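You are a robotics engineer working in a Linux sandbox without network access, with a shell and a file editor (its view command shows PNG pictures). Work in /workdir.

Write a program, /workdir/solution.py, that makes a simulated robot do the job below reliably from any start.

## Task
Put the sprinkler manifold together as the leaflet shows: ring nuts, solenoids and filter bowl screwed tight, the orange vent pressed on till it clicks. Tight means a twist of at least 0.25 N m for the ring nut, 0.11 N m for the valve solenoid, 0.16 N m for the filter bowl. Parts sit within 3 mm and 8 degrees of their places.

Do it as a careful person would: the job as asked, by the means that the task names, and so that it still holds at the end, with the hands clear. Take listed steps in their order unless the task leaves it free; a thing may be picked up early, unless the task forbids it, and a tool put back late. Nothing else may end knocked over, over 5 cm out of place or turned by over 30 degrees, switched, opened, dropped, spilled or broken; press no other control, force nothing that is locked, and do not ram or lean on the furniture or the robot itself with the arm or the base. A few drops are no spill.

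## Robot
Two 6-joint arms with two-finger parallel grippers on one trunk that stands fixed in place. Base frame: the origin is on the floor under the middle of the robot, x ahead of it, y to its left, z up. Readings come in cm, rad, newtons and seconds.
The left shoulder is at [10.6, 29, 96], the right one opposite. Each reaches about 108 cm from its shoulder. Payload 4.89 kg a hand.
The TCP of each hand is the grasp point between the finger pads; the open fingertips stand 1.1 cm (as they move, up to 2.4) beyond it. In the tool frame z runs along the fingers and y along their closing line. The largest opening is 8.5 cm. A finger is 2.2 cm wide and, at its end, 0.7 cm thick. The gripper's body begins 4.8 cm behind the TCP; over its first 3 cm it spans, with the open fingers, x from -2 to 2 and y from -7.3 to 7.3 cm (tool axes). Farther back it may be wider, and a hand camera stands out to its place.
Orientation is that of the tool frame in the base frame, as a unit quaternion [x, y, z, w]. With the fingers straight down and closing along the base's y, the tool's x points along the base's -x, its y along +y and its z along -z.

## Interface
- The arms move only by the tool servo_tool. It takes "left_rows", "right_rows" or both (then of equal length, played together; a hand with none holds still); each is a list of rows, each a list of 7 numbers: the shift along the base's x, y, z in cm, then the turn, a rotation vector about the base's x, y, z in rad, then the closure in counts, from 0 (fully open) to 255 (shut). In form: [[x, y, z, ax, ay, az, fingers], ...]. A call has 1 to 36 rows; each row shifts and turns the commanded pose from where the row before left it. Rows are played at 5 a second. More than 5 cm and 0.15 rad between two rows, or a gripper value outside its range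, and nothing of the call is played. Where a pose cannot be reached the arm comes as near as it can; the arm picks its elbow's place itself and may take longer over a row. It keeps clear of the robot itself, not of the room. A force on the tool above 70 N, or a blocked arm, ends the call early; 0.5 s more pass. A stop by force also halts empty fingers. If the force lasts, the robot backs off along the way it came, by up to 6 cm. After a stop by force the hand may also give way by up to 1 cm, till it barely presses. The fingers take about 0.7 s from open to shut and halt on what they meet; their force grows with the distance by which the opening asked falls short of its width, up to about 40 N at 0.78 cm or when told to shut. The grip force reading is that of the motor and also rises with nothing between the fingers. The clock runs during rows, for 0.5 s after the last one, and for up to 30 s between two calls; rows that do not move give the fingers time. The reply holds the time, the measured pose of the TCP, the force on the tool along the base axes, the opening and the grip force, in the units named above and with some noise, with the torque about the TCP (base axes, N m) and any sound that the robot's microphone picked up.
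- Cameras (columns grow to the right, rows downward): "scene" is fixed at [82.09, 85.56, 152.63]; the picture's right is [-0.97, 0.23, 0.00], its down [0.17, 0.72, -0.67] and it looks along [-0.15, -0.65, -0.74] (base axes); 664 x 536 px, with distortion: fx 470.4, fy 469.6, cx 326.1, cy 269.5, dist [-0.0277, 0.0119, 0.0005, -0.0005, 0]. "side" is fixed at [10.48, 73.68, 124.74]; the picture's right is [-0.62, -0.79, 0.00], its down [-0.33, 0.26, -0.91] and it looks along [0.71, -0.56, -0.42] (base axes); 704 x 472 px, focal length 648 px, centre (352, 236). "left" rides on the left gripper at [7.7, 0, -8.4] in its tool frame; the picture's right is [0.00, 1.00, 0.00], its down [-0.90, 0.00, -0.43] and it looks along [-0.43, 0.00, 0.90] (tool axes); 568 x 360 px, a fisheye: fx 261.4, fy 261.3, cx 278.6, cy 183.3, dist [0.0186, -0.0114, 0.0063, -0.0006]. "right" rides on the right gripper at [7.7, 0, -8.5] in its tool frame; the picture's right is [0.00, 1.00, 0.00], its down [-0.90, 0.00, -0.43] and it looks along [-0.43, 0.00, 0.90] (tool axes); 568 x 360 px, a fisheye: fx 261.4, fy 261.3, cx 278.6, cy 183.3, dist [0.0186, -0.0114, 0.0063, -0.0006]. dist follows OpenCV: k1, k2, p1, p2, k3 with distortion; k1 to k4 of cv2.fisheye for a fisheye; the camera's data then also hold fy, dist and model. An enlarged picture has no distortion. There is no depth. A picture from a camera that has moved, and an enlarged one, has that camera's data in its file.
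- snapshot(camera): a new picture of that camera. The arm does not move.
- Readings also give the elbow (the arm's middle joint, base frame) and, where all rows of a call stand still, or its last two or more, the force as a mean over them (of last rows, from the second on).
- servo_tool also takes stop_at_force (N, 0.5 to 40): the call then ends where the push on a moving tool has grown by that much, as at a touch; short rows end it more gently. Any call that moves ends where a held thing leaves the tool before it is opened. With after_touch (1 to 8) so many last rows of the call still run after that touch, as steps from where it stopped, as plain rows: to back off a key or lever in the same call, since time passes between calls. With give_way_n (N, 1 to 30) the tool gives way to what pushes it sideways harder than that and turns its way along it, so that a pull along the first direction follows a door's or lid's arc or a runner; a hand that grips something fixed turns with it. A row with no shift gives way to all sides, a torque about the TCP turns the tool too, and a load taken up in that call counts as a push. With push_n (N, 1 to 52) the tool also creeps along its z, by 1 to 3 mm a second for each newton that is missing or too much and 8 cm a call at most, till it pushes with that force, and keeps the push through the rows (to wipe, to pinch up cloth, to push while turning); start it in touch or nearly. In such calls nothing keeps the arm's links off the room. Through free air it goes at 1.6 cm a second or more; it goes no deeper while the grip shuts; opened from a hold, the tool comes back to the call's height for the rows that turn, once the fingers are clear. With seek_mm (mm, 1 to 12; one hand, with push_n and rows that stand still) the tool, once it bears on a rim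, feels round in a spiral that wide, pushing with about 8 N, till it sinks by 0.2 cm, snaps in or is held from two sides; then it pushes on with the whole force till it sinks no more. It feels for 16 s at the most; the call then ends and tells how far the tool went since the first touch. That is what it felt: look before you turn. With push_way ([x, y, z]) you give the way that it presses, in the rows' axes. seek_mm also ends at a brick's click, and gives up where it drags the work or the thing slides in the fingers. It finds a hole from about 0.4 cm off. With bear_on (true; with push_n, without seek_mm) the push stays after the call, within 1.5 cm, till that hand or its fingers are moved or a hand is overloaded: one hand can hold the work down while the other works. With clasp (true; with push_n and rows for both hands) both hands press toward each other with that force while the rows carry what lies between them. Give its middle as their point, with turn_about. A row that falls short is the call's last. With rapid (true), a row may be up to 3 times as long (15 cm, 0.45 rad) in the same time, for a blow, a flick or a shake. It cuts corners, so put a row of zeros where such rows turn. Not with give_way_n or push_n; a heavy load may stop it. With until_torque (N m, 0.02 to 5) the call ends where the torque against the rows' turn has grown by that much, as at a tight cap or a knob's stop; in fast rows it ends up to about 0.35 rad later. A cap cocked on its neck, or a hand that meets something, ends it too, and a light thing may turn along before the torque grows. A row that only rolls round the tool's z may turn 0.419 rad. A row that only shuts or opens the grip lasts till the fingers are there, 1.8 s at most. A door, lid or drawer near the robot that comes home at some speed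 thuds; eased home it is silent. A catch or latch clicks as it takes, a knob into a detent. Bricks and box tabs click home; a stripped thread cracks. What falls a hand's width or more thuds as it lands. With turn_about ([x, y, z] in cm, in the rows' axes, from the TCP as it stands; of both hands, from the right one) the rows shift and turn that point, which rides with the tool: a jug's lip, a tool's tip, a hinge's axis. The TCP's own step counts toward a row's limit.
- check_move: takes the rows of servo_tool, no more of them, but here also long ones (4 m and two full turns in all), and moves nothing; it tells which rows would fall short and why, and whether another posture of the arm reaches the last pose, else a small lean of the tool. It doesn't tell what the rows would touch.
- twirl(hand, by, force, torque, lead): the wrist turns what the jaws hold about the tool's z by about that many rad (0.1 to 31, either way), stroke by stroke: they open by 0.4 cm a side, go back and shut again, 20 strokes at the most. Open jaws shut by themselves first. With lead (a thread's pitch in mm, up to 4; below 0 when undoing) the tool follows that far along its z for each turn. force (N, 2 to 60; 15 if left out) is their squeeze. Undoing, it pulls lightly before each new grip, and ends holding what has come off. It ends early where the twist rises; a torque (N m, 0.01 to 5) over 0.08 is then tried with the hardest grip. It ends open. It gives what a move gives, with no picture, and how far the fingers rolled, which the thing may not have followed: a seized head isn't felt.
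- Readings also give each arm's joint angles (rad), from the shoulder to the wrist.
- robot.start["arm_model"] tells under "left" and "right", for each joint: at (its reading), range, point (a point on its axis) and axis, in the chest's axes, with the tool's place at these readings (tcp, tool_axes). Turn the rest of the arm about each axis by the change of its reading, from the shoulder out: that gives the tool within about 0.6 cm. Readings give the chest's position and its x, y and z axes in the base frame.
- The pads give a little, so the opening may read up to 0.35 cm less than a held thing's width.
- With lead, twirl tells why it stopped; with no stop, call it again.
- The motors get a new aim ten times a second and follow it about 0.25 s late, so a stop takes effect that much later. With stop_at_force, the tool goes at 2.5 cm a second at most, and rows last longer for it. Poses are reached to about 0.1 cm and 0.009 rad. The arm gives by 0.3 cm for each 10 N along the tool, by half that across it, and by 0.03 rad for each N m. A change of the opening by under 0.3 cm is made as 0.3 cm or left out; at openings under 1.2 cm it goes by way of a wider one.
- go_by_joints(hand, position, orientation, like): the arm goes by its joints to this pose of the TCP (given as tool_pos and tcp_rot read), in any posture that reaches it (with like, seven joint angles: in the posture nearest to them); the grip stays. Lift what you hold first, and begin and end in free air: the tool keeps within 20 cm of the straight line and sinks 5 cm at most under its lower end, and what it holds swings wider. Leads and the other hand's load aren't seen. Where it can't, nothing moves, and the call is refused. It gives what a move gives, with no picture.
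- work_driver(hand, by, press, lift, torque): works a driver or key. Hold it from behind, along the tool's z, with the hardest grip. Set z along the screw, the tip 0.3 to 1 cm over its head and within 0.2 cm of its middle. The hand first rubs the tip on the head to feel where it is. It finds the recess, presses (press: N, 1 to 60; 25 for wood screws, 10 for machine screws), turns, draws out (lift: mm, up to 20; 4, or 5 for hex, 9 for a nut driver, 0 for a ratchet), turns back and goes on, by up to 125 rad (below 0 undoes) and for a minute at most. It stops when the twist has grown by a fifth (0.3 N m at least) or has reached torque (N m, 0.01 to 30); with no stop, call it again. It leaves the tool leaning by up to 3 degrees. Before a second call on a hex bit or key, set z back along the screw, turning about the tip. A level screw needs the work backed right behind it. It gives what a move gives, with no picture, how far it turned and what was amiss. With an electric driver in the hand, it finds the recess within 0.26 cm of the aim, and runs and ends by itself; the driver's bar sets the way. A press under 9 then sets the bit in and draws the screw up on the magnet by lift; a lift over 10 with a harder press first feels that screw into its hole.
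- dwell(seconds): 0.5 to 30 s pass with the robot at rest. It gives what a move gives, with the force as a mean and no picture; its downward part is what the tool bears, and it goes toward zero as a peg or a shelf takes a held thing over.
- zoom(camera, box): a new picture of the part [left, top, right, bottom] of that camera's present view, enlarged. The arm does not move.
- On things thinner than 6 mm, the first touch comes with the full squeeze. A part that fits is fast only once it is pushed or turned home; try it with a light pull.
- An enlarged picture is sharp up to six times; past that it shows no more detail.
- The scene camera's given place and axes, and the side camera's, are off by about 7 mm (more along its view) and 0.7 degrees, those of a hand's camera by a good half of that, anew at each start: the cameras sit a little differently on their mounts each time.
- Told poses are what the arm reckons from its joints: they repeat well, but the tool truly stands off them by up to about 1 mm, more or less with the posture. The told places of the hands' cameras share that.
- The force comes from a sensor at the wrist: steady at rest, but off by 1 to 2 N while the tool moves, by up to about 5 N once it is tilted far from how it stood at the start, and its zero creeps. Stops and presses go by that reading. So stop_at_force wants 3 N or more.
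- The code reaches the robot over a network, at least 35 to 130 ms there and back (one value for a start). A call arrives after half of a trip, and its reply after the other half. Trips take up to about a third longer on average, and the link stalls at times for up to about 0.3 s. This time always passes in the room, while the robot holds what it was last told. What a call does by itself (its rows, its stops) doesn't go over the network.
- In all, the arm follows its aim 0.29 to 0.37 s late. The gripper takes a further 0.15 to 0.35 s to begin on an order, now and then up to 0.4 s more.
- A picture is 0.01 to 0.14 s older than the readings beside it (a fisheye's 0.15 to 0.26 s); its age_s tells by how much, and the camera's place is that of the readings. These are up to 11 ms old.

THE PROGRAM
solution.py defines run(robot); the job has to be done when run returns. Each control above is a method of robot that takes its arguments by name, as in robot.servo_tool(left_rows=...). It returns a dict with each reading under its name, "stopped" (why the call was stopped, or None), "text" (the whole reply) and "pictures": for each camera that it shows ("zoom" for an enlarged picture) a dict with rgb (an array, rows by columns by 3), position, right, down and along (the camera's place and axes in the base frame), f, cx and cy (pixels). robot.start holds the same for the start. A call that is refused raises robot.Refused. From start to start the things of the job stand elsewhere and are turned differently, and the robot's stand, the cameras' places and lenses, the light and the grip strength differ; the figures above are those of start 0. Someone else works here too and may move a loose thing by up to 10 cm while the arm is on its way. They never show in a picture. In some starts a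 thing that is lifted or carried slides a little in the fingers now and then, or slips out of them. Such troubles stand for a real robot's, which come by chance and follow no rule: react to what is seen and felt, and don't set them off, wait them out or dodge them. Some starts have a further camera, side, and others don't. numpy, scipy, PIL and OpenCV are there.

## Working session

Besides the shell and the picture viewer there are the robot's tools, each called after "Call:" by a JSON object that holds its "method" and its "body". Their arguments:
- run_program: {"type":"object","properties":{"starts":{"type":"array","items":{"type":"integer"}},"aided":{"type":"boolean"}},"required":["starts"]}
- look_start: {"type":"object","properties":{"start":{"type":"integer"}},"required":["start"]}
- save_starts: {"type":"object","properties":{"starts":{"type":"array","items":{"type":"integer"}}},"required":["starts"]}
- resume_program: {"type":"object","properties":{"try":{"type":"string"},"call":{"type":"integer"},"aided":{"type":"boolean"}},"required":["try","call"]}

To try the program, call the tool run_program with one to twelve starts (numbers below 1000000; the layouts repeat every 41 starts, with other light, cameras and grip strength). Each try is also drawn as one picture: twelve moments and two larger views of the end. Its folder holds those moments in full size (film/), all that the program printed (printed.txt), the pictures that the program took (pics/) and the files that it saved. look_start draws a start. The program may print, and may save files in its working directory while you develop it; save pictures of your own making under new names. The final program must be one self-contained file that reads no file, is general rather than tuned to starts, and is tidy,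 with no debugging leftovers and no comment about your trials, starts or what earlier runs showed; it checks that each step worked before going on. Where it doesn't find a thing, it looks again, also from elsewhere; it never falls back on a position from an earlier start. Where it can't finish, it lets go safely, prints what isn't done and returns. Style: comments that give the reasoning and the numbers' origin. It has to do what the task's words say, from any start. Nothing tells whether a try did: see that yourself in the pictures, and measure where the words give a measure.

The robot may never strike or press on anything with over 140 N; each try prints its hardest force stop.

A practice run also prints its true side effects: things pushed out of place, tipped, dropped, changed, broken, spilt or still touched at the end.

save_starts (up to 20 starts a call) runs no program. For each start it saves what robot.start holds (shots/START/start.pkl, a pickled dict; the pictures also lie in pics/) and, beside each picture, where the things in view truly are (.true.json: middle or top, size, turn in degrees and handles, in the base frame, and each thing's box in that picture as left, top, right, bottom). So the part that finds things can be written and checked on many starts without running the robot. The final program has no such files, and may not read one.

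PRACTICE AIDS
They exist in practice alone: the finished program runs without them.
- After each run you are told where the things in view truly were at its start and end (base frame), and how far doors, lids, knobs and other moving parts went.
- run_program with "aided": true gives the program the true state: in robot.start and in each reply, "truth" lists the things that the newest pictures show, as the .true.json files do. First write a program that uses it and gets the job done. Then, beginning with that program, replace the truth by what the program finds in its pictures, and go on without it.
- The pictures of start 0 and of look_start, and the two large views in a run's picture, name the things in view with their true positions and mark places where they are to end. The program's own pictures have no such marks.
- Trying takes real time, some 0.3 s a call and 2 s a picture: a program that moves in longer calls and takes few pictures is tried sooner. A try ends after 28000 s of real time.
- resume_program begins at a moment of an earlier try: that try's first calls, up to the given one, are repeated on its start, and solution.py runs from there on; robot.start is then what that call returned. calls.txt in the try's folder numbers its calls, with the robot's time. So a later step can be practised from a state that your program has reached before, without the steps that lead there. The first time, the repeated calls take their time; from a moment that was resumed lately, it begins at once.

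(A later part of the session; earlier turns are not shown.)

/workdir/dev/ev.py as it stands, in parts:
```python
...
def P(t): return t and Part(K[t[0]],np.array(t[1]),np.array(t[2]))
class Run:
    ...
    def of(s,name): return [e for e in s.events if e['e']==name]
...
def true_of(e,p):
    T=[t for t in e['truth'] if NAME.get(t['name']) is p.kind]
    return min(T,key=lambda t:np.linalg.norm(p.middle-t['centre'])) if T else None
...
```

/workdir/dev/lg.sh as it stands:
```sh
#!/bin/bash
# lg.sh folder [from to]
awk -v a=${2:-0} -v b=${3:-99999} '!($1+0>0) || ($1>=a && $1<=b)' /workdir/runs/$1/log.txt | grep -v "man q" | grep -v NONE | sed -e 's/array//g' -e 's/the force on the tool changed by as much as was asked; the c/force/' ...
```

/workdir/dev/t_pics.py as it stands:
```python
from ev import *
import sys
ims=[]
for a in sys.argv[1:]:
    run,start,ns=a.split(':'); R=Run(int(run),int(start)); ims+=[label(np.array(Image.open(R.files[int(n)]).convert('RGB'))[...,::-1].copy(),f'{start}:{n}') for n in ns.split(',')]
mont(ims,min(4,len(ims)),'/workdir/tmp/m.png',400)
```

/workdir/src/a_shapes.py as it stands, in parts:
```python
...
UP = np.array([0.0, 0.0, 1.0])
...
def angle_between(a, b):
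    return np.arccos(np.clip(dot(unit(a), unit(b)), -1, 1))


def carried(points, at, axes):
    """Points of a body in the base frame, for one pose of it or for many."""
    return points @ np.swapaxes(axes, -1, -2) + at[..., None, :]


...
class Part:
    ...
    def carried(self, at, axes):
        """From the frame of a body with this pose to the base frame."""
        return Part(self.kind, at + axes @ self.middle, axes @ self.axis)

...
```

```bash
cd /workdir; cat src/c_bench.py; cat dev/ev.py
```

```text
# ---------------------------------------------------------------- the bench and what is on it

def disc(radius):
    size = 2 * round(radius / Bench.CELL) + 1
    return cv2.getStructuringElement(cv2.MORPH_ELLIPSE, (size, size))


class Bench:
    """What is known of the workplace, and a height map of it to keep the hands clear."""

    CELL = 0.2
    LOW, HIGH = np.array([36.0, -60.0]), np.array([126.0, 94.0])   # all that the arms reach of it
    BOARD, HOLDER = 1.2, 2.1   # heights of the parts boards, and of the pegs and rings on them

    def __init__(self):
        self.level = 74.0   # a workbench's height, till it is measured
        self.cells = np.dstack(np.meshgrid(*map(np.arange, self.LOW, self.HIGH, [self.CELL] * 2), indexing="ij"))
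        self.fixed = np.full(self.cells.shape[:2], self.level + 12, np.float32)   # unseen, so keep high
        self.boards = np.zeros(self.fixed.shape, bool)
        self.bare = np.zeros(self.fixed.shape, bool)     # where the pictures show nothing but wood
        self.open = np.zeros(self.fixed.shape)   # how far it is to the leaflet, the rag or an edge
        self.origin, self.yaw = None, 0.0                 # of the manifold
        self.leaflet = None                               # the middle of its foot, and its axes
        self.fitted = []                                  # (kind, seat) of what is on it
        self.loose = []
        self.update()

    def cell(self, points):
        index = ((points[..., :2] - self.LOW) / self.CELL + 0.5).clip(0, np.array(self.fixed.shape) - 1)
        index = index.astype(np.int32)
        return index[..., 0], index[..., 1]

    def on_manifold(self, points):
        return np.asarray(points) @ spin(self.yaw).T + self.origin

    def over_manifold(self, points, margin=0.0):
        local = (points[..., :2] - self.origin[:2]) @ spin(self.yaw)[:2, :2]
        return (np.abs(local) < BASE_SIZE[:2] / 2 + margin).all(-1)

    def seated(self, kind, seat, height):
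        """Such a part upright on its seat, with its underside at this height."""
        return Part(kind, self.on_manifold([*seat, height + kind.height / 2]), UP)

    def manifold_solids(self):
        return MANIFOLD_BODY + [Lathe(kind.outline, (*seat, kind.home)) for kind, seat in self.fitted]

    def covers(self):
        """The manifold's solids in the base frame."""
        return [Lathe(solid.outline, self.on_manifold(solid.at), spin(self.yaw) @ solid.axes[:, 2])
                for solid in self.manifold_solids()]

    @contextlib.contextmanager
    def without(self, part):
        """Leaves a part out of the height map for a while."""
        loose, self.loose = self.loose, [other for other in self.loose if other is not part]
        self.update()
        yield
        self.loose = loose
        self.update()

    def update(self):
        """Draws the height map anew, in three copies that make things wider by different margins."""
        manifold = np.zeros_like(self.fixed)
        if self.origin is not None:
            manifold[self.over_manifold(self.cells)] = self.origin[2] + BASE_SIZE[2]
            skin = self.on_manifold(np.vstack([solid.skin for solid in self.manifold_solids()]))
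            np.maximum.at(manifold, self.cell(skin), skin[:, 2])
        heights = np.maximum(self.fixed, manifold)
        # A part rests no higher than on `bears` and no lower than on `floor`.
        self.bears = cv2.dilate(heights, disc(0.6))
        self.floor = cv2.erode(np.maximum(np.float32(self.level + self.BOARD * self.boards), manifold), disc(0.6))
        for part in self.loose:
            np.maximum.at(heights, self.cell(part.skin), part.skin[:, 2])
        self.heights = heights
        self.near, self.roomy, self.wide = (cv2.dilate(heights, disc(margin)) for margin in (0.2, 0.8, 2.4))

    def unrest(self, kind, middles, axes):
        """A penalty for poses that float or sink into something; small ones for the unusual."""
        points = carried(kind.hoops, middles, frame(axes))
        off = np.maximum(self.headroom(points, self.bears), -self.headroom(points, self.floor))
        return 0.4 * np.maximum(off - 0.15, 0) + 0.15 * (axes[:, 2] < -0.8) + 0.06 * (axes[:, 2] < 0.9995)

    def perched(self, part):
        """Whether a part lies on its side at a board's edge, from where a touch would set it rolling far."""
        lowest, step = self.fixed[self.cell(part.middle + 1.5 * circle(8))].min(), self.level + self.BOARD / 2
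        return abs(part.axis[2]) < 0.5 and lowest < step < part.middle[2] - part.kind.radius

    def within_manifold(self, part):
        """Whether a part would lie in the manifold's body: its clamps and bends can look like parts."""
        points = (part.skin[::7] - self.origin) @ spin(self.yaw)
        return np.mean(np.min([solid.distance(points) for solid in MANIFOLD_BODY], 0) < -0.25) > 0.15

    def headroom(self, points, heights):
        """How far the lowest of each set of points is above the height map."""
        return (points[..., 2] - heights[self.cell(points)]).min(-1, initial=np.inf)

    def commonest_tone(self, views):
        """The tone of the bench's wood: it covers most of the plane that lies before the robot."""
        plane = np.array(list(itertools.product(np.arange(62, 100, 0.5), np.arange(-35, 65, 0.5), [self.level])))
        samples = []
        for view in views:
            rows, columns = view.pick(view.project(plane))
            samples.append(view.tones[:, rows, columns].T[view.clear[rows, columns]])
        samples = np.vstack(samples)
        tone = np.median(samples, 0)
        for width in (0.1, 0.07, 0.05, 0.05):
            tone = np.median(samples[np.linalg.norm((samples - tone)[:, :2], axis=1) < width], 0)
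        return tone

    def pixels(self, view, height):
        """Where a picture shows each cell of a level plane."""
        return view.pick(view.project(np.dstack([self.cells, np.full(self.fixed.shape, height)])))

    def plan(self, views, colour, height):
        """A colour's match on a level plane, as a map; the mean of the views that show each cell."""
        total, count = 0, 0
        for view in views:
            pixels = self.pixels(view, height)
            total, count = total + view.match(colour)[pixels], count + view.clear[pixels]
        return np.float32(total / np.maximum(count, 1)), count > 0

    def find_manifold(self, views):
        """Tries every place and turn for the colours of its marks; returns how well they match."""
        terms = []
        for weight, (colour, marks) in zip((0.55, 0.15, 0.15, 0.15), MANIFOLD_MARKS.items()):
            for kind, seat in self.fitted:
                marks = marks[np.linalg.norm(marks[:, :2] - seat, axis=1) > kind.radius]
            match, _ = self.plan(views, colour, self.level + marks[:, 2].mean())
            terms.append((weight, marks, cv2.blur(match, (5, 5))))
        # Only places with some black within the base's width (15 cm, 75 cells) are worth trying.
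        black = cv2.blur(np.maximum(terms[0][2], 0), (75, 75))[::4, ::4]
        places = self.cells[::4, ::4][black > 0.04]
        best = -1.0
        for yaw in np.radians(np.arange(0, 360, 4)) if len(places) else []:
            scores = sum(weight * match[self.cell(places[:, None] + (marks @ spin(yaw).T)[:, :2])].mean(1)
                         for weight, marks, match in terms)
            if scores.max() > best:
                best, self.origin, self.yaw = scores.max(), np.r_[places[scores.argmax()], self.level], yaw
        return best

    def trim_manifold(self, views, covers=()):
        """The place and turn, within 1.6 cm and 6 degrees of the known ones, at which its edges fit best."""
        shifts = np.arange(-8, 9) * 0.2
        steps = np.array([(0, 0, 0, 0), *itertools.product(shifts, shifts, [0], np.radians(np.arange(-6, 7)))])
        poses = np.r_[self.origin, self.yaw] + steps
        return poses[edge_support(self.manifold_solids(), poses[:, :3], spin(poses[:, 3]), views, 0.5, covers).argmax()]

    def fit_manifold(self, views, covers=()):
        """Measures the manifold's pose anew; returns it, and the share of its edges that were met."""
        def pose(x, view):
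            return x[:3], spin(x[3]), view.camera.error

        x, quality = fit_edges(self.manifold_solids(), pose, np.r_[self.origin, self.yaw], (0.5, 0.5, 0.05, 0.05),
                               views, (0.3, 0.2, 0.12, 0.08), 0.25, covers, self.trim_manifold(views, covers))
        return x[:3], x[3], quality

    def map_fixtures(self, views):
        """Enters the bench's front edge, the boards with their holders, and the larger clutter."""
        def without_specks(mask, radius):
            return cv2.morphologyEx(np.uint8(mask), cv2.MORPH_OPEN, disc(radius))

        wood, seen = self.plan(views, "wood", self.level)
        self.fixed[:] = self.level
        brown = self.plan(views, "board", self.level + self.BOARD)[0]
        boards = self.find_boards(brown)
        pale = without_specks(self.plan(views, "wood", self.level + self.HOLDER)[0] > 0, 0.2)
        holders = cv2.morphologyEx(pale & cv2.erode(boards, disc(2)), cv2.MORPH_CLOSE, disc(1))
        self.boards = boards > 0
        self.bare = without_specks(np.where(self.boards, brown, wood) <= 0, 0.6) == 0
        self.fixed[self.boards] += self.BOARD
        self.fixed[holders > 0] = self.level + self.HOLDER

        # No part is 7 cm across, so any larger patch that is not wood is clutter. Its height is
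        # not seen; a heap that rises 2 in 1 from its outline covers the rag, which is 14 cm high.
        clutter = without_specks((wood <= 0) & (boards == 0) & ~self.over_manifold(self.cells, 0.5), 3.5)
        clutter[:, :20] = clutter[:, -20:] = clutter[-60:] = 1   # the map's rim, which is badly seen
        clutter = cv2.morphologyEx(clutter, cv2.MORPH_CLOSE, disc(3))
        front = np.argmax((wood > 0).sum(1) > 0.5 * np.maximum(seen.sum(1), 100))
        clutter[:front] = 1
        self.open = cv2.distanceTransform(1 - clutter, cv2.DIST_L2, 5) * self.CELL
        clutter[:front] = 0
        self.fixed += np.minimum(2 * self.CELL * cv2.distanceTransform(clutter, cv2.DIST_L2, 5), 15)
        self.fixed[:max(front - round(2 / self.CELL), 0)] = 0

        foot, axes = self.leaflet
        behind, along = np.moveaxis((self.cells - foot[:2]) @ axes[:2, :2], -1, 0)
        slope = ((behind + 0.7) / np.tan(LEAFLET_LEAN)).clip(0, LEAFLET_SIZE[1])
        under = (slope > 0) & (np.abs(along) < LEAFLET_SIZE[0] / 2 + 1.5)
        self.fixed[under] = self.level + slope[under]
        self.open[under] = 0

    def find_boards(self, brown):
        """A map of the two parts boards: rectangles with brown just inside and none just outside."""
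        def outline(margin):
            corners = np.array([(1, 1), (1, -1), (-1, -1), (-1, 1)]) * (np.array(BOARD_SIZE) / 2 + margin)
            return np.linspace(corners, np.roll(corners, 1, 0), 16, endpoint=False).reshape(-1, 2)

        boards, filled = np.zeros(brown.shape, np.uint8), cv2.blur(brown, (110, 110))   # a board's width
        shifts = np.array(list(itertools.product(np.arange(-3, 3.1, self.CELL), repeat=2)))
        for _ in range(2):
            peak = np.unravel_index(filled.argmax(), filled.shape)
            if filled[peak] < 0:
                break
            places, best = self.cells[peak] + shifts[:, None], -np.inf
            for axes in spin(np.radians(np.arange(-30, 31)))[:, :2, :2]:
                scores = sum(-np.sign(margin) * brown[self.cell(places + outline(margin) @ axes.T)].mean(1)
                             for margin in (-0.6, -0.15, 0.15, 0.6))
                if scores.max() > best:
                    best, corners = scores.max(), places[scores.argmax()] + outline(0)[:4] @ axes.T
            cv2.fillConvexPoly(boards, np.c_[self.cell(corners)[::-1]], 1)
            cv2.circle(filled, peak[::-1], 110, -1, -1)
        return boards

    def find_leaflet(self, views):
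        """Finds the leaflet's foot: a straight line with paper behind it, and wood before and beside it."""
        wood, paper = (cv2.blur(self.plan(views, colour, self.level)[0], (3, 3)) for colour in ("wood", "grey"))
        half = LEAFLET_SIZE[0] / 2
        sheet = np.array(list(itertools.product((0.3, 0.6, 1.5, 3), np.linspace(0.5 - half, half - 0.5, 15))))
        around = np.array(list(itertools.product((-0.4, -1.2), np.linspace(-half, half, 15)))
                          + list(itertools.product((0, 0.5, 1), (-half - 2, -half - 1, half + 1, half + 2))))
        places = self.cells[::2, ::5][self.cells[::2, 0, 0] > self.origin[0] + 8, 30:-30].reshape(-1, 1, 2)
        best = -np.inf
        for axes in spin(np.radians(np.arange(-36, 37, 1.5))):
            scores = (wood[self.cell(places + around @ axes[:2, :2].T)].mean(1)
                      + paper[self.cell(places + sheet @ axes[:2, :2].T)].mean(1))
            if scores.max() > best:
                best, self.leaflet = scores.max(), (np.r_[places[scores.argmax(), 0], self.level], axes)

    def hide_leaflet(self, view):
        """Its pictures of the parts must not be taken for parts."""
        foot, axes = self.leaflet
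        half, top = LEAFLET_SIZE[0] / 2 + 1, LEAFLET_SIZE[1] * turn([0, LEAFLET_LEAN, 0])[:, 2]
        grid = [share * top + [-0.4, side, 0] for share in np.linspace(0, 1, 5) for side in (-half, 0, half)]
        view.hide(np.array(grid) @ axes.T + foot)

    def find_parts(self, views, kinds, random):
        """Enters the loose parts that wide pictures show beside the manifold, the surest first.

        Large kinds go first, lest a piece of one be taken for a small part.
        """
        found = []
        for kind in sorted(kinds, key=lambda kind: -kind.area):
            area = (self.open > 0.8) & ~self.over_manifold(self.cells)
            for part in (part for match, part in found if match > 1):
                area[self.cell(part.skin)] = False
            heights = np.arange(1, kind.height + self.BOARD, 1.4)
            found += self.sightings(kind, views, kind.paint[0][1], heights, area, len(kind.seats) + 4, random)
        # Where two readings take up the same room, the one that explains more stands.
        kept = []
        for match, part in sorted(found, key=lambda entry: -entry[0] * entry[1].kind.area ** 0.3):
            if not self.over_manifold(part.middle) and not any(overlap(part, other) for _, other in kept):
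                kept.append((match, part))
        self.loose = [part for _, part in sorted(kept, key=lambda entry: -entry[0])]
        self.update()

    def strays(self, kind, views, random):
        """Guesses at a part that has fallen onto the manifold, which has many of the parts' colours."""
        colour = next(colour for _, colour in kind.paint if colour != "black")
        area = self.over_manifold(self.cells, 0.5)
        found = self.sightings(kind, views, colour, np.arange(3, 9, 1.4), area, 12, random)
        fitted = [self.seated(other, seat, other.home) for other, seat in self.fitted if other is kind]
        return [part for _, part in sorted(found, key=lambda entry: -entry[0])
                if not self.within_manifold(part) and not any(overlap(part, other) for other in fitted)][:3]

    def sightings(self, kind, views, colour, heights, area, count, random):
        """(match, part) for up to `count` places where all pictures agree on a small patch of this colour."""
        size, found = np.sqrt(kind.area) / self.CELL, []
        patches = [self.plan(views, colour, self.level + height)[0].clip(0, 1) * area for height in heights]
        responses = [cv2.GaussianBlur(patch, (0, 0), 0.3 * size) - cv2.GaussianBlur(patch, (0, 0), 0.9 * size)
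                     for patch in patches]
        response, layer = np.max(responses, 0) * area, np.argmax(responses, 0)
        for _ in range(count):
            peak = np.unravel_index(response.argmax(), response.shape)
            near = np.r_[self.cells[peak], self.level + (heights[layer[peak]] + heights[0] + 1) / 2]
            showing = [view for view in views if view.clear[view.pick(view.project(near))]]
            if response[peak] > 0.05 and showing:
                part = search_colours(kind, showing, near, ALL_WAYS, 1.2, 0.45, self.unrest, random)[0]
                part, edges = fit_part(part, showing)
                match = edges + colour_quality(part, showing)   # 1 to 1.6 for most parts, 0.5 for a dark one
                if match > 0.45 and edges > 0.3 and self.open[self.cell(part.middle)] > 0.8:
                    found.append((match, part))
            cv2.circle(response, peak[::-1], int(0.9 * size), 0, -1)
        return found

    def spots(self, radius):
        """Level, bare places for a thing of this radius, and a cost that falls with the room round them."""
        steps = cv2.morphologyEx(self.heights, cv2.MORPH_GRADIENT, disc(self.CELL)) > 0.3
        level = self.bare & ~steps & ~self.over_manifold(self.cells, 0.5)
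        room = cv2.distanceTransform(np.uint8(level), cv2.DIST_L2, 5) * self.CELL - radius
        costs = 1.5 / room.clip(0.1, 4) + 0.12 * (13 - self.open).clip(0)
        good = ((room > 0.6) & (self.open > 5))[::5, ::5]
        return np.dstack([self.cells, self.heights])[::5, ::5][good], costs[::5, ::5][good]


def overlap(a, b):
    """Whether a good share of one part lies within the other's outer bounds."""
    def share(a, b):
        local = (a.skin[::7] - b.middle) @ frame(b.axis)
        return np.mean((np.hypot(local[:, 0], local[:, 1]) < b.kind.radius + 0.2)
                       & (np.abs(local[:, 2]) < b.kind.height / 2 + 0.2))

    return np.linalg.norm(a.middle - b.middle) < 7 and max(share(a, b), share(b, a)) > 0.3
from lib import *
from PIL import Image
from multiprocessing import Pool
import os
K={k.name:k for k in LEAFLET_ORDER}
def P(t): return t and Part(K[t[0]],np.array(t[1]),np.array(t[2]))
class Run:
    def __init__(s,run,start):
        s.dir=f'/workdir/runs/{run:03d}_start{start}'; s.start=start; d=pickle.load(open(s.dir+'/log.pkl','rb')); s.events=d['events']; s.d=d; s.cams={}
        s.files=sorted(glob.glob(s.dir+'/pics/*_zoom.png'),key=lambda f:int(os.path.basename(f).split('_')[0]))
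        for k,(e,w) in d['cams'].items():
            s.cams[k]=c=camera_of(0 if 'camdict' in d else start,k); c.error,c.wood=e,w; c.__dict__.update(d.get('camdict',{}).get(k,{}))
    def view(s,v): return View({**v,'rgb':np.array(Image.open(s.files[v['n']]).convert('RGB'))},s.cams[v['side']]).hide_hand(v['gap'])
    def views(s,e): return [s.view(v) for v in e['views']]
    def of(s,name): return [e for e in s.events if e['e']==name]
    def at(s,n): return [e for e in s.events if any(v['n']==n for v in e.get('views',[]))]
    def bench(s,e):
        B=Bench(); B.__dict__.update(s.d['bench']); B.origin,B.yaw=e['origin'],e['yaw']; B.fitted=[(K[n],x) for n,x in e['fitted']]; B.loose=[P(p) for p in e['loose']]; B.update(); return B
def true_of(e,p):
    T=[t for t in e['truth'] if NAME.get(t['name']) is p.kind]
    return min(T,key=lambda t:np.linalg.norm(p.middle-t['centre'])) if T else None
def label(im,text): cv2.putText(im,text,(6,26),0,0.9,(0,255,255),2); return im
```

```bash
cd /workdir/dev; cat > t_slides.py <<'E'
from ev import *
import sys,re
rows=[]
for d in sorted(glob.glob('/workdir/runs/0[23]*_start*')):
    run,start=map(int,re.findall(r'(\d+)_start(\d+)',d)[0])
    if run<24 or run in (30,31) or not os.path.exists(d+'/log.pkl'): continue
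    try: R=Run(run,start)
    except Exception as x: continue
    for e in R.of('load'):
        b=P(e['before']); r=P(e['r']); pb=b.carried(e['at'],e['axes']); t=true_of(e,pb)
        if t is None: continue
        slide=(np.array(t['centre'])-pb.middle)@e['axes']; err=(np.array(t['centre'])-r.carried(e['at'],e['axes']).middle)@e['axes']
        rows.append((run,start,b.kind.name,e['views'][0]['n'],slide,err,b.middle,np.degrees(angle_between(e['axes'][:,2],-UP))))
print(len(rows))
for r in rows:
    if np.linalg.norm(r[4])>0.6 or np.linalg.norm(r[5])>0.5: print(*r[:4],'slide',r[4].round(2),'left',r[5].round(2),'held',r[6].round(1),f'tilt {r[7]:.0f}')
E
OMP_NUM_THREADS=1 python3 t_slides.py; cd ..; awk '$1>=1400 && $1<=1500' runs/032_start149/log.txt | cut -c1-170
```

```text
1179
27 84 spring 54 slide [-0.03  0.01 -0.09] left [-0.05 -0.01 -0.57] held [-0.   0.   2.4] tilt 0
27 84 spring 56 slide [-0.05  0.05 -0.56] left [-0.05  0.04 -0.56] held [-0.   0.   2.9] tilt 0
27 85 filter bowl 184 slide [0.18 0.13 0.77] left [ 0.16  0.13 -0.04] held [-0.  -0.   2.6] tilt 0
27 86 air vent 212 slide [ 0.51 -0.13  1.38] left [ 0.51 -0.13  1.38] held [ 0.  -0.   1.7] tilt 1
27 86 air vent 214 slide [ 0.42 -0.17  1.35] left [ 0.42 -0.17  1.35] held [ 0.  -0.   1.7] tilt 1
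27 86 air vent 216 slide [ 0.39 -0.13  1.31] left [ 0.39 -0.13  1.31] held [ 0.  -0.   1.7] tilt 1
27 86 air vent 218 slide [ 0.37 -0.12  1.35] left [ 0.37 -0.12  1.35] held [ 0.  -0.   1.7] tilt 1
32 123 filter bowl 181 slide [ 0.86 -0.17  0.74] left [-0.15 -0.18  0.27] held [ 0.7 -0.   2.4] tilt 30
32 123 filter bowl 198 slide [-0.11  0.19  2.1 ] left [-0.1   0.2   2.09] held [ 0.1 -0.   2.7] tilt 0
32 123 filter bowl 200 slide [-0.16  0.1   2.05] left [-0.37  0.09  0.52] held [ 0.1 -0.   2.7] tilt 1
32 123 filter bowl 202 slide [-0.29  0.09  0.52] left [-0.3   0.09  0.52] held [ 0.3 -0.   4.2] tilt 1
32 123 filter bowl 204 slide [-0.34  0.13  0.48] left [-0.33  0.11  0.48] held [ 0.3 -0.   4.2] tilt 1
32 148 spring 54 slide [ 0.31 -0.16 -0.36] left [ 0.31 -0.17 -0.36] held [0.  0.  2.7] tilt 3
32 150 solenoid 144 slide [ 0.02 -0.27  1.66] left [ 0.05 -0.29  1.27] held [-0. -0.  2.] tilt 0
32 150 solenoid 146 slide [ 0.05 -0.2   1.26] left [ 0.06 -0.22  1.27] held [-0.1  0.   2.4] tilt 31
  1402 c610   ~ servo {'stop_at_force': 4} the force on the tool changed by as much as was asked; the c [] [77.25 -1.38 80.86] F [ 1.5 -2.1  0.4] Mz -0.27 gap 3.67
  1402 c610   lowered [77.06 -1.99 78.52] low 1.26 rest 5.65 tilt 0
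  1417 c619 examine filter bowl left OK [77.01 -1.98 78.52] tilt 0 e0.86 c0.85 err (array([ 0.01, -0.08,  0.02]), 0)  pic182
  1417 c619 pick left SEAT hand tilt 0 held [0.   0.   2.62] lean 0 w3.75
  1423 c623   pre e0.92 c0.79 d [ 0.01 -0.   -0.06] err (array([ 0.01, -0.08,  0.02]), 0) gap 4.93 pic185
  1432 c627   load e0.63 d [ 0.07 -0.01 -0.01] turned 0.3 tilt 0 err(tool) (array([ 0.01, -0.11,  0.03]), 0) gap 3.64 pic186
  1440 c630   load e0.68 d [ 0.02 -0.   -0.02] turned 0.0 tilt 0 err(tool) (array([ 0.02, -0.19,  0.05]), 0) gap 3.64 pic187
  1440 c631   man q0.40 d [-0. -0.  0.] -0.00 [-0.    0.18  3.49] pic187
  1440 c631 !!!!! SETBACK the manifold is not where it was
  1440 c631 set_down
  1449 c634   load e0.72 d [ 0.02  0.   -0.01] turned 0.2 tilt 0 err(tool) (array([-0.01, -0.13, -0.06]), 0) gap 3.64 pic189
  1454 c636   ~ servo {'stop_at_force': 4} the force on the tool changed by as much as was asked; the c [] [78.   40.19 79.92] F [-0.1 -0.9  0.5] Mz -0.01 gap 3.64
  1454 c636   lowered [78.01 40.02 77.36] low 0.09 rest 5.65 tilt 0
  1457 c638 search
  1487 c657   man q0.65 d [ 0.01 -0.   -0.  ] 0.05 [-0.02  0.17  3.49] pic193
  1487 c657 parts bow(78,40) ven(97,12)
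```

```bash
cd /workdir; sed -n 95,331p src/a_shapes.py; cat src/e_grasp.py
```

```text
        column = np.hypot(local[..., 0], local[..., 1]) / self.CELL + 0.5
        row = (local[..., 2] - self.corner[1]) / self.CELL + 0.5
        rows, columns = self.table.shape
        return self.table[row.clip(0, rows - 1).astype(int), column.clip(0, columns - 1).astype(int)]

    def edges(self, eye, step):
        """Points and tangents on the rims, and on the flanks' silhouettes as seen from `eye`."""
        eye = (eye - self.at) @ self.axes
        points, tangents = [], []
        for (r, z), (r2, z2) in zip(self.outline, np.roll(self.outline, -1, 0)):
            if r > 0:
                out = circle(max(12, int(2 * np.pi * r / step)))
                points.append(r * out + z * UP)
                tangents.append(np.cross(UP, out))
            if z2 - z > step and min(r, r2) > 0:
                slope = (r2 - r) / (z2 - z)
                grazing = (r + slope * (eye[2] - z)) / max(np.hypot(*eye[:2]), 1e-6)
                if abs(grazing) < 1:
                    rise = np.arange(step / 2, z2 - z, step)[:, None]
                    for sign in (-1, 1):
                        out = spin(np.arctan2(eye[1], eye[0]) + sign * np.arccos(grazing))[:, 0]
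                        points.append((r + slope * rise) * out + (z + rise) * UP)
                        tangents.append(np.tile(unit(slope * out + UP), (len(rise), 1)))
        return np.vstack(points) @ self.axes.T + self.at, np.vstack(tangents) @ self.axes.T

    def skin(self):
        """Points all over the surface, close enough to leave no hole in the height map."""
        ends = zip(self.outline, np.roll(self.outline, -1, 0))
        rings = np.vstack([np.linspace(a, b, int(np.linalg.norm(b - a) / 0.13) + 2) for a, b in ends])
        points = np.vstack([r * circle(int(48 * r) + 1) + z * UP for r, z in rings])
        return points @ self.axes.T + self.at


class Wire:
    """Straight edges, given by their ends, which hide nothing."""

    def __init__(self, lines):
        self.lines = np.array(lines, float)

    def distance(self, points):
        return np.ones(points.shape[:-1])

    def edges(self, eye, step):
        runs = [np.linspace(a, b, int(np.linalg.norm(b - a) / step) + 2) for a, b in self.lines]
        return np.vstack(runs), np.vstack([np.tile(unit(run[-1] - run[0]), (len(run), 1)) for run in runs])


def rod(radius, low, high):
    return [(0, low), (radius, low), (radius, high), (0, high)]


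# ---------------------------------------------------------------- the things of the job

@dataclass(eq=False)
class Kind:
    """One kind of part. Its own heights count from its underside, seat heights from the bench."""

    name: str
    outline: list      # (radius, height)
    paint: list        # (from this height on, colour)
    holds: list        # (height, width) of places where fingers get a grip; the first is the best
    seats: list        # (x, y) on the manifold
    rim: float         # its underside may first touch something at this height,
    ledge: float       # and can catch on nothing lower than this,
    rest: float        # comes to rest here when it is put on,
    home: float        # and ends here
    pitch: float = 0   # of its thread, in mm
    tight: float = 0   # the twist that the task asks for
    either_way_up: bool = False

    def __post_init__(self):
        self.radius, self.height = np.max(self.outline, 0)
        self.size = np.hypot(self.radius, self.height / 2)   # of a ball round it
        self.solid = Lathe(np.array(self.outline) - [0, self.height / 2])

    def hoops(self):
        """Points round its rims, on which alone it can rest."""
        return np.vstack([r * circle(12) + z * UP for r, z in self.solid.outline if r > 0])

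    def area(self):
        """Of its outline, as a mean over the ways to look at it."""
        return self.dots[2][:, :160].sum(1).mean()

    def dots(self):
        """What it looks like from each tenth degree off its axis: points, colour and area.

        160 points lie on the surface in sight. 60 more form a halo just outside of it, where
        its colours must not show; they bear the number after the last colour.
        """
        random = np.random.default_rng(0)
        size = self.size + 0.4
        points, colours, areas = [], [], []
        for angle in np.radians(np.arange(0, 181, 10)):
            sight = turn([0, angle, 0])
            starts = random.uniform(-size, size, (2500, 2)) @ sight[:, :2].T
            rays = starts[:, None] + np.arange(-size, size, 0.06)[:, None] * sight[:, 2]
            distance = self.solid.distance(rays)
            miss = distance.min(1)
            met = rays[np.arange(len(rays)), np.maximum(distance, 0).argmin(1)]
            on, halo = met[miss <= 0], met[(miss > 0.06) & (miss < 0.36)]
            share = (2 * size) ** 2 / len(rays)
            areas.append(np.r_[[share * len(on) / 160] * 160, [share * len(halo) / 60] * 60])
            on, halo = np.resize(on, (160, 3)), np.resize(halo, (60, 3))
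            band = np.searchsorted([z for z, _ in self.paint[1:]], on[:, 2] + self.height / 2)
            points.append(np.r_[on, halo])
            colours.append(np.r_[band, [len(self.paint)] * 60])
        return np.array(points, np.float32), np.array(colours), np.array(areas)


@dataclass(eq=False)
class Part:
    kind: Kind
    middle: np.ndarray
    axis: np.ndarray   # from its underside to its top

    @property
    def skin(self):
        return self.kind.solid.skin @ frame(self.axis).T + self.middle

    @property
    def solid(self):
        return Lathe(self.kind.solid.outline, self.middle, self.axis)

    def carried(self, at, axes):
        """From the frame of a body with this pose to the base frame."""
        return Part(self.kind, at + axes @ self.middle, axes @ self.axis)

    def seen_from(self, at, axes):
        return Part(self.kind, (self.middle - at) @ axes, self.axis @ axes)


VALVES, PORTS = [(0, -2.4), (9, -2.4)], [(0, 4.2), (9, 4.2)]
FILTER_HEAD, VENT_POST = [(-9, -2.4)], [(-9, 4.2)]

DIAPHRAGM = Kind(
    "diaphragm", [(0, 0), (1.85, 0), (1.85, 0.3), (0.5, 0.3), (0.5, 1.85), (0.35, 2), (0, 2)],
    [(0, "maroon"), (0.36, "white")], [(1.5, 1.0), (0.15, 3.7)], VALVES, 6.2, 5.9, 5.1, 5.1)
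SPRING = Kind(
    "spring", [(0.6, 0), (0.8, 0), (0.8, 2.2), (0.6, 2.2)],
    [(0, "steel")], [(1.6, 1.6), (1.1, 1.6)], VALVES, 7.1, 6.7, 5.45, 5.45, either_way_up=True)
BONNET = Kind(
    "bonnet", [(0, 0), (1.9, 0), (1.9, 0.7), (2.35, 0.7), (2.35, 1), (1.5, 1), (1.5, 2.6),
               (1.3, 2.8), (0, 2.8)],
    [(0, "green")], [(2.2, 3.0), (0.85, 4.7)], VALVES, 7.7, 6.2, 5.5, 5.5)
NUT = Kind(
    "ring nut", [(2.45, 0), (2.87, 0), (2.87, 1.5), (2.78, 1.8), (1.62, 1.8), (1.62, 1.5), (2.45, 1.5)],
    [(0, "grey")], [(1.2, 5.8), (0.6, 5.8)], VALVES, 8.3, 6.5, 5.8, 5.2, pitch=3, tight=0.25)
SOLENOID = Kind(
    "solenoid", [(0, 0), (0.55, 0), (0.7, 0.15), (0.7, 1), (1.28, 1), (1.28, 3), (1.28, 3.5),
                 (1.28, 4.2), (1.08, 4.4), (0.27, 4.4), (0.27, 4.8), (0, 4.8)],
    [(0, "black"), (3, "yellow"), (3.5, "black"), (4.45, "brass")], [(3.3, 2.6), (2.4, 2.6)],
    PORTS, 6.0, 5.85, 5.4, 5.0, pitch=2, tight=0.11)
SCREEN = Kind(
    "filter screen", [(0, 0), (0.98, 0), (1.1, 0.12), (1.1, 0.8), (1, 0.8), (1, 5), (1.1, 5), (1.1, 5.68),
                      (0.98, 5.8), (0, 5.8)],
    [(0, "red"), (0.82, "mesh"), (4.98, "red")], [(4.6, 2.2), (2.9, 2.2), (1.7, 2.2)],
    FILTER_HEAD, 6.2, 6.0, 5.0, 5.0, either_way_up=True)
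BOWL = Kind(
    "filter bowl", [(1.83, 0), (2.12, 0), (2.12, 1.6), (1.86, 1.6), (1.86, 6.3), (1.45, 6.7), (0, 6.7),
                    (0, 5.5), (1.45, 1.5)],
    [(0, "blue")], [(4.9, 3.75), (3.5, 3.75)], FILTER_HEAD, 10.8, 6.2, 5.65, 5.05, pitch=3, tight=0.16)
VENT = Kind(
    "air vent", [(0.8, 0), (1.27, 0), (1.27, 2.1), (1.46, 2.1), (1.46, 2.8), (1.05, 3.2), (0, 3.2),
                 (0, 2.1), (0.8, 2.1)],
    [(0, "orange")], [(2.3, 2.9), (0.9, 2.55)], VENT_POST, 7.0, 6.7, 5.1, 5.0)
LEAFLET_ORDER = [DIAPHRAGM, SPRING, BONNET, NUT, SOLENOID, SCREEN, BOWL, VENT]

# The bare manifold, about the middle of its base's underside, with x along the main pipe.
BASE_SIZE = np.array([27.0, 15.0, 2.0])
MANIFOLD_BODY = (
    [Lathe([(0, 2), (2.4, 2), (2.4, 6.2), (2, 6.2), (2, 5.1), (0, 5.1)], (x, y, 0)) for x, y in VALVES]
    + [Lathe([(0, 2), (1.2, 2), (1.2, 6), (0.75, 6), (0.75, 5), (0, 5)], (x, y, 0)) for x, y in PORTS]
    + [Lathe([(0, 2), (2, 2), (2, 5), (1.7, 5), (1.7, 6.2), (1.15, 6.2), (1.15, 5), (0, 5)], (x, y, 0))
       for x, y in FILTER_HEAD]
    + [Lathe([(0, 2), (1.2, 2), (1.2, 5), (0.75, 5), (0.75, 6.85), (0.6, 7), (0, 7)], (x, y, 0))
       for x, y in VENT_POST]
    + [Lathe(rod(1.1, -7.1, y), (x, 0, 3.4), (0, 1, 0)) for x, y in VALVES]
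    + [Lathe(rod(0.8, -2.4, y), (x, 0, 3.4), (0, 1, 0)) for x, y in PORTS + VENT_POST]
    + [Lathe([(0, -13.3), (1.6, -13.3), (1.6, -11.7), (1.3, -11.7), (1.3, 12), (1.6, 12), (1.6, 13.4),
              (0, 13.4)], (0, -2.4, 3.4), (1, 1e-9, 0))])
# Where the main pipe can be gripped: (x, y, z) and width.
PIPE_HOLDS = [((x, -2.4, 3.4), 3.2) for x in (-12.7, 12.7)] + [((x, -2.4, 3.4), 2.8) for x in (-4.5, 4.5)]
# Spots on it, seen from above, whose colours tell where it stands and which way round.
MANIFOLD_MARKS = {
    "black": np.vstack([np.r_[seat, 6] + radius * circle(count) for seats, radius, count in (
        (VALVES, 1.9, 10), (FILTER_HEAD, 1.4, 8), (PORTS, 0.8, 6)) for seat in seats]
        + [[(x, y, 4.2) for x, _ in VALVES for y in (-6.5, -5.5)],
           [(x, y, 4.2) for x, _ in PORTS + VENT_POST for y in (1, 2)]]),
    "brass": np.array([(-12.5, y, 4.7) for y in (-3.2, -2.4, -1.6)] + [(-9, 4.2, 6.7)]),
    "white": np.array([(x, y, 4.6) for x in (-6, -3.2, 3.2, 5.9, 12.7) for y in (-2.9, -1.9)]),
    "wood": np.array([(x, y, 2) for x in (-12.5, -4.5, 4.5, 12.5) for y in (1.5, 4, 6.5)]),
}

BOARD_SIZE = (24.0, 22.0)
LEAFLET_SIZE, LEAFLET_LEAN = (43.0, 30.3), np.radians(30)

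# The gripper (a Robotiq 2F-85). Its fingertips swing forward as they shut.
WIDEST = 8.52


def fingertip(gap):
    """How far the fingertips stand beyond the TCP."""
    return np.interp(gap, [0, 1.8, 2.85, 3.85, 5.25, 6.85, WIDEST], [2.38, 2.39, 2.36, 2.26, 2.03, 1.65, 1.08])


def finger_boxes(gap):
    """Pad, its carrier, the joint behind it and the links, as (x, y, z) ranges in the tool frame."""
    y, z = gap / 2, fingertip(gap)
    boxes = [(1.1, 0.75, z - 3.75, z), (0.8, 1.35, z - 3.75, z - 1.1), (1.4, 2.4, z - 4.6, z - 3.4),
             (2.0, 3.2, z - 6.2, z - 4.4), (2.0, 5 - 0.45 * y, -9.5, z - 6.2)]
    return [((-half, half), (side * y, side * (y + thick)), (back, front))
            for half, thick, back, front in boxes for side in (-1, 1)]


# The edges of the wide open pads that the hand's own camera sees best.
PAD_EDGES = Wire([np.array(line) * [1, side, 1] for side in (-1, 1) for line in (
    [(1.1, 4.41, 0.81), (1.1, 4.86, 0.81)], [(1.1, 4.96, 0.7), (1.1, 4.96, -2.4)],
    [(1.1, 4.45, 0.7), (1.1, 4.45, -2.4)], [(1.1, 4.56, -2.62), (1.1, 4.91, -2.62)],
    [(0.6, 4.27, 1.1), (-0.6, 4.27, 1.1)], [(-1.1, 4.29, 0.5), (-1.1, 4.29, -2.2)])])

# The palm, the camera on its strut and the plug opposite.
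BODY_BOXES = [((-3, 3), (-4.3, 4.3), (-8, -6.3)), ((-3.8, 3.8), (-3.8, 3.8), (-19, -8)),
              ((3.8, 9.8), (-1.7, 1.7), (-12, -7.6)), ((-6, -3.8), (-2, 2), (-13, -8.5))]


@functools.cache
def hand_points(gap):
    """Points in the hand's boxes: close ones in the fingers' ends, which go between things, and the rest."""
    def grid(boxes, step):
        return np.float32([point for box in boxes for point in itertools.product(
            *[np.linspace(a, b, int(abs(b - a) / step + 1.99)) for a, b in box])])

    return grid(finger_boxes(gap)[:4], 0.75), grid(finger_boxes(gap)[4:] + BODY_BOXES, 2.0)


# ---------------------------------------------------------------- choosing grasps

SCANT = 0.6   # the opening to spare in a tight place; with this the fingers fit into a valve's cup
TURNS = np.radians(np.arange(0, 360, 15))


@dataclass
class Grasp:
    arm: Arm
    at: np.ndarray
    axes: np.ndarray
    width: float
    held: Part       # in the tool frame
    for_seat: bool   # or else the part is to be set down in a better way first
    rough: bool = False   # a pinch in a tight place, in which the part may turn


def held_part(kind, height, width, depth, aside=0.0, lean=0.0):
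    """A part in the tool frame, gripped at this height of its own, `depth` behind the fingertips."""
    axis = np.array([np.sin(lean), 0, -np.cos(lean)])
    return Part(kind, [aside, 0, fingertip(width) - depth] + (kind.height / 2 - height) * axis, axis)


@functools.cache
def ways_to_hold(kind):
    """(cost, width, part in the tool frame) for each grip in which only the pads meet the part."""
    ways = []
    for depth, aside in itertools.product((1.2, 0.8, 0.45), (0, -0.55, 0.55)):
        cost = 0.6 * (1.2 - depth) + 0.4 * abs(aside)
        for (rank, (height, width)), lean in itertools.product(enumerate(kind.holds), TURNS):
            held = held_part(kind, height, width, depth, aside, lean)
            x, y, z = held.skin[::3].T
            if not ((np.abs(x) < 1.25) & (np.abs(y) > width / 2 + 0.15) & (z < fingertip(width) + 0.15)).any():
                ways.append((cost + 0.3 * rank, width, held))
        # By its ends it cannot be stood up, but it can be got out of a corner.
        for sign in (-1, 1):
            ways.append((cost, kind.height, Part(kind, np.array([aside, 0, fingertip(kind.height) - depth]),
                                                 np.array([0.0, sign, 0]))))
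    return ways


@functools.cache
def ways_to_pinch(kind):
    """Likewise for pinches across any direction, which only serve to get a part out into the open."""
    ways, skews = [], np.radians(np.arange(-66, 67, 22))
    axes = [turn([0, lean, 0]) @ [0, np.sin(skew), np.cos(skew)] for lean in TURNS[::2] for skew in skews]
    for axis in axes + [np.array([0.0, sign, 0]) for sign in (-1, 1)]:
        x, y, z = Part(kind, np.zeros(3), axis).skin.T
        for depth, aside in itertools.product((0.6, 0.2, z.min() + 0.8), (0, -0.8, 0.8)):
            pinched, inner = (y[(np.abs(x + aside * (1 + rim)) < 1.25) & (z < depth - rim)] for rim in (0, 0.35))
            # What is widest at the pads' very rims would be squeezed out.
            if len(inner) and np.ptp(inner) > np.ptp(pinched) - 0.15:
                width = np.ceil(np.ptp(pinched) * 5) / 5
                middle = np.array([aside, -(pinched.min() + pinched.max()) / 2, fingertip(width) - depth])
                cost = 1 - max(depth, 0) + 2 * abs(axis[1]) * np.hypot(axis[0], axis[2]) + abs(aside)
                ways.append((cost, width, Part(kind, middle, axis)))
    return ways


def hand_poses(held, goal):
    """Poses of the hand that bring a held part to `goal`, one for each turn about its axis."""
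    axes = frame(goal.axis, UP + [1e-3, 0, 0]) @ spin(TURNS) @ frame(held.axis, np.cross([1e-3, 1, 0], held.axis)).T
    return goal.middle - axes @ held.middle, axes


def hindrance(arm, at, axes, width, spare=SPARE, shelter=None):
    """A cost for gripping or letting go in these poses, from reach and from the room for the hand.

    `shelter` is a held part that goes into a cup: what is within its radius can follow it there.
    """
    bench, costs = arm.bench, np.full(len(at), np.inf)
    good = np.flatnonzero(axes[:, 2, 2] < -0.2)   # flatter than that, the wrist would meet the bench
    back = at - APPROACH * axes[..., 2]
    costs[good] = 0.3 * (1 + axes[good, 2, 2])
    for place in (at, back, at + 3 * UP):
        costs[good] += arm.strain(place[good], axes[good]) / 3
        good = np.flatnonzero(np.isfinite(costs))
    gap = min(round(width + spare, 1), WIDEST)
    points = [own + (fingertip(width) - fingertip(gap)) * np.float32(UP) for own in hand_points(gap)]
    if shelter:
        off_axis = np.linalg.norm(np.cross(points[0] - shelter.middle, shelter.axis), axis=1)
        points[0] = points[0][off_axis > shelter.kind.radius + 0.1]
    for some in np.array_split(good, len(good) // 400 + 1):
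        tips, rest = (carried(own, np.float32(at[some]), np.float32(axes[some])) for own in points)
        way = np.float32(back[some] - at[some])[:, None]
        room = np.min([bench.headroom(tips + share * way, bench.near) for share in (0, 0.4, 1)]
                      + [bench.headroom(rest + share * way, bench.roomy) - 0.4 for share in (0, 1)], 0)
        costs[some] += (np.where(room > 0.06, 2.5 * (0.35 - room).clip(0), np.inf)
                        + 0.6 * (0.1 - bench.headroom(tips, bench.roomy)).clip(0, 1)
                        + 0.2 * (0.8 - bench.headroom(rest, bench.wide)).clip(0, 2))
    return costs


def seat_poses(arm, held, width, seat):
    """Poses that hold a part home on its seat, and their cost."""
    at, axes = hand_poses(held, arm.bench.seated(held.kind, seat, held.kind.home))
    above = at + (held.kind.rim + 2 - held.kind.home) * UP
    return at, axes, hindrance(arm, at, axes, width, SCANT, held) + arm.strain(above, axes)


def settling(kind, tilt):
    """A cost for letting a part go with its axis this far from upright."""
    tipping = np.arctan2(kind.outline[1][0], kind.height / 2)
    if tilt < 0.75 * tipping:
        return 0 if tilt < 0.1 else 1.5 + tilt
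    lies_still = kind.height > 2 * kind.radius and abs(tilt - np.pi / 2) < 0.15
    return 4 if lies_still else 5 + tilt + 8 * max(0, tilt - 1.7)   # past its side, it may fall on its head


def setting_down(arm, held, width, spots, costs, urgency, limit=np.inf):
    """The cheapest pose, below `limit`, in which to set a held part down on one of these spots.

    Where the grip does not let it be stood up, it is laid down with its top toward the arm, so
    that the next grip can come from that end; `urgency` weighs against that. Returns the cost
    and the pose.
    """
    lean, best = np.arctan2(held.axis[0], -held.axis[2]), (limit, None, None)
    pitches = np.r_[lean + np.radians([0, -90, 90]), np.radians(np.arange(-75, 76, 15))]
    tilts = angle_between(hand_axes(0 * pitches, pitches) @ held.axis, UP)
    for own, pitch in sorted((urgency * settling(held.kind, tilt), pitch) for tilt, pitch in zip(tilts, pitches)):
        if own + costs.min(initial=np.inf) >= best[0]:
            break
        axes = hand_axes(TURNS, pitch + 0 * TURNS) if own else hand_poses(held, Part(held.kind, UP, UP))[1]
        # Where the fingertips would touch first, the part has to drop the rest of the way.
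        hang = (held.skin @ axes[0, 2]).min()
        drop = max(0, hang + 0.15 - (hand_points(width)[0] @ axes[0, 2]).min())
        at = (spots[:, None] + (drop - hang) * UP - axes @ held.middle * [1, 1, 0]).reshape(-1, 3)
        axes = np.tile(axes, (len(spots), 1, 1))
        total = own + 3 * bool(drop) + 3 * drop + hindrance(arm, at, axes, width) + np.repeat(costs, len(TURNS))
        total += bool(own) * 0.6 * (1 + dot(axes @ held.axis, unit((at - arm.base) * [1, 1, 0])))
        if total.min() < best[0]:
            best = total.min(), at[total.argmin()], axes[total.argmin()]
    return best


def dragging(arm, part, shake):
    """The best way to slide a part toward the open with the shut fingertips on it: cost, pose and shift."""
    bench, skin, shifts = arm.bench, part.skin[::5], 2.5 * circle(24)

    def cramped(heights, share=1.0):
        points = skin + share * shifts[:, None]
        return (heights[bench.cell(points)] - points[..., 2]).clip(0, 1).mean(1)

    falls = (skin[:, 2].min() - bench.heights[bench.cell(part.middle + shifts)]).clip(0)
    own = (20 * cramped(bench.heights, 0.5) + 10 * cramped(bench.heights) + 3 * cramped(bench.wide) + 0.5 * falls
           + 0.3 * (6 - bench.open[bench.cell(part.middle + shifts)]).clip(0) + shake(len(shifts)))
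    yaws, pitches, spots = np.array(list(itertools.product(TURNS, (0, -0.3, 0.3, -0.6, 0.6), range(7)))).T
    axes, aside = hand_axes(yaws, pitches), np.r_[[np.zeros(3)], 0.6 * circle(6)][spots.astype(int)]
    corner = axes[..., 2] * fingertip(0) - axes[..., 0] * 1.1 * np.sign(pitches)[:, None]   # their lowest edge
    at = skin[skin[:, 2] > skin[:, 2].max() - 0.15].mean(0) + aside - corner
    start = 2 * np.abs(pitches) + np.linalg.norm(aside, axis=1) + hindrance(arm, at, axes, 0, 0) + shake(len(at))
    at, axes, start = (values[start.argsort()[:100]] for values in (at, axes, start))
    costs = np.array([cost + start + hindrance(arm, at + shift, axes, 0, 0) for cost, shift in zip(own, shifts)])
    way, pose = np.unravel_index(costs.argmin(), costs.shape)
    return costs.min(), at[pose], axes[pose], shifts[way]


def grasps(arm, part, ways, shake, spare=SPARE):
    """For each way to hold a part that works, the cheapest pose: (cost, way, at, axes), cheapest first."""
    found = []
    for axis in [part.axis, -part.axis][:1 + part.kind.either_way_up]:
        for width in {way[1] for way in ways}:
            alike = [way for way in ways if way[1] == width]
            at, axes = map(np.array, zip(*[hand_poses(way[2], Part(part.kind, part.middle, axis)) for way in alike]))
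            costs = hindrance(arm, at.reshape(-1, 3), axes.reshape(-1, 3, 3), width, spare).reshape(len(alike), -1)
            costs += shake(costs.shape)
            found += [(way[0] + cost.min(), way, places[cost.argmin()], turns[cost.argmin()])
                      for way, cost, places, turns in zip(alike, costs, at, axes) if np.isfinite(cost.min())]
    return sorted(found, key=lambda entry: entry[0])
```

```bash
cd /workdir; dev/lg.sh 032_start150 930 1230; cd dev; python3 t_pics.py 032:150:143,144,145,146 027:86:211,212 032:123:181 032:148:54
```

```text
spring: the part slipped out of the fingers
 930 c421 load e0.69 d [-0.02 -0.01 -0.01] turned 0.4 tilt 90 err(tool) (([-0.17, -0.04, 0.03]), 90) gap 2.56 pic137
 930 c421 set_down
 938 c424 load e0.73 d [ 0.01 0. -0. ] turned 0.1 tilt 0 err(tool) (([-0.07, 0.09, -0.06]), 0) gap 2.56 pic138
 943 c426 ~ servo {'stop_at_force': 4} force [] [ 76.77 -14.41 79.46] F [-0.1 1.7 -0.3] Mz 0.18 gap 2.56
 943 c426 lowered [ 76. -13.02 77.56] low 1.10 rest 5.4 tilt 0
 961 c436 examine solenoid left OK [ 75.87 -12.94 77.72] tilt 0 e0.78 c0.45 err (([-0.03, 0.06, 0.12]), 0) pic139
 961 c436 pick left SEAT hand tilt 0 held [0. 0. 2.07] lean 0 w2.6
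 967 c440 pre e0.89 c0.41 d [-0.02 -0.04 0. ] err (([-0.03, 0.06, 0.12]), 0) gap 3.72 pic142
 976 c444 load e0.91 d [-0.03 -0. -0.02] turned 0.1 tilt 0 err(tool) (([ 0.01, 0.02, -0.02]), 0) gap 2.6 pic143
 984 c447 load e0.53 d [-0.02 0.03 0.39] turned 31.1 tilt 31 err(tool) (([-0.04, 0.29, -1.27]), 6) gap 2.6 pic144
 984 c448 !!!!! SETBACK the part has turned in the fingers
solenoid: the part has turned in the fingers
 984 c448 set_down
 991 c452 load e0.68 d [-0. 0.02 -0. ] turned 0.0 tilt 0 err(tool) (([-0.06, 0.22, -1.27]), 32) gap 2.6 pic146
 994 c454 ~ servo {'stop_at_force': 4} force [] [76.12 31.52 79.53] F [ 3. -0.8 0.6] Mz -0.15 gap 2.6
 994 c454 lowered [75. 30.95 77.42] low 0.96 rest 5.4 tilt 0
 998 c456 search
 1029 c475 parts ven(101,-12) bow(94,-15) scr(82,54) sol(88,-8) sol(76,31)
 1073 c494 examine solenoid right OK [87.78 -7.95 76.63] tilt 90 e0.90 c0.69 err (([0.08, 0.05, 0.13]), 90) pic160
 1073 c494 pick right stage hand tilt 30 held [-0.78 0. 2.37] lean 60 w2.6
 1082 c498 pre e0.87 c0.62 d [-0. 0.01 0.01] err (([0.08, 0.05, 0.13]), 90) gap 3.72 pic163
 1090 c502 load e0.76 d [0.01 0. 0. ] turned 0.2 tilt 90 err(tool) (([-0.08, 0.05, -0.19]), 90) gap 2.56 pic164
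 1090 c502 set_down
 1094 c504 ~ servo {} the held thing left the tool; the commanded pose is now the [] [84.87 -0.36 80.94] F [ 0.4 -0.5 0.1] Mz 0.04 gap 0.0
 1094 c504 !!!!! SETBACK the part slipped out of the fingers
solenoid: the part slipped out of the fingers
 1094 c504 search
 1120 c521 parts ven(101,-12) bow(94,-15) scr(82,54) sol(90,13) sol(76,31)
 1157 c539 examine solenoid left OK [89.52 13.02 75.4 ] tilt 90 e0.68 c0.59 err (([-0.08, 0.02, 0.1 ]), 90) pic178
 1157 c539 pick left ROUGH hand tilt 15 held [ 0. -0.06 1.9 ] lean 90 w4.8
 1165 c543 pre e0.92 c0.72 d [-0. -0.01 0.02] err (([-0.08, 0.02, 0.1 ]), 90) gap 5.4 pic181
 1175 c548 load e0.88 d [ 0.04 -0.02 0.01] turned 0.0 tilt 90 err(tool) (([ 0.09, 0.1 , -0.04]), 90) gap 4.72 pic182
 1175 c548 set_down
 1187 c552 ~ servo {'stop_at_force': 4} force [] [ 78.02 -10.02 78.52] F [ 0.5 0.3 -0.1] Mz 0.0 gap 4.68
 1187 c552 lowered [77.97 -9.96 76.58] low 1.25 rest 5.4 tilt 90
 1201 c562 examine solenoid left OK [78.25 -9.08 76.64] tilt 90 e0.73 c0.65 err (([-0.05, 0.02, 0.14]), 90) pic183
 1201 c562 pick left stage hand tilt 30 held [-0.78 0. 2.37] lean 60 w2.6
 1210 c566 pre e0.82 c0.57 d [0.02 0.02 0.02] err (([-0.05, 0.02, 0.14]), 90) gap 3.68 pic186
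 1218 c570 load e0.70 d [0.03 0. 0.01] turned 0.1 tilt 89 err(tool) (([-0.01, 0.03, -0.21]), 90) gap 2.6 pic187
 1218 c570 set_down
 1226 c573 load e0.71 d [0.01 0. 0. ] turned 0.0 tilt 0 err(tool) (([ 0.24, 0.05, -0.12]), 1) gap 2.6 pic188
The manifold is put together.
```

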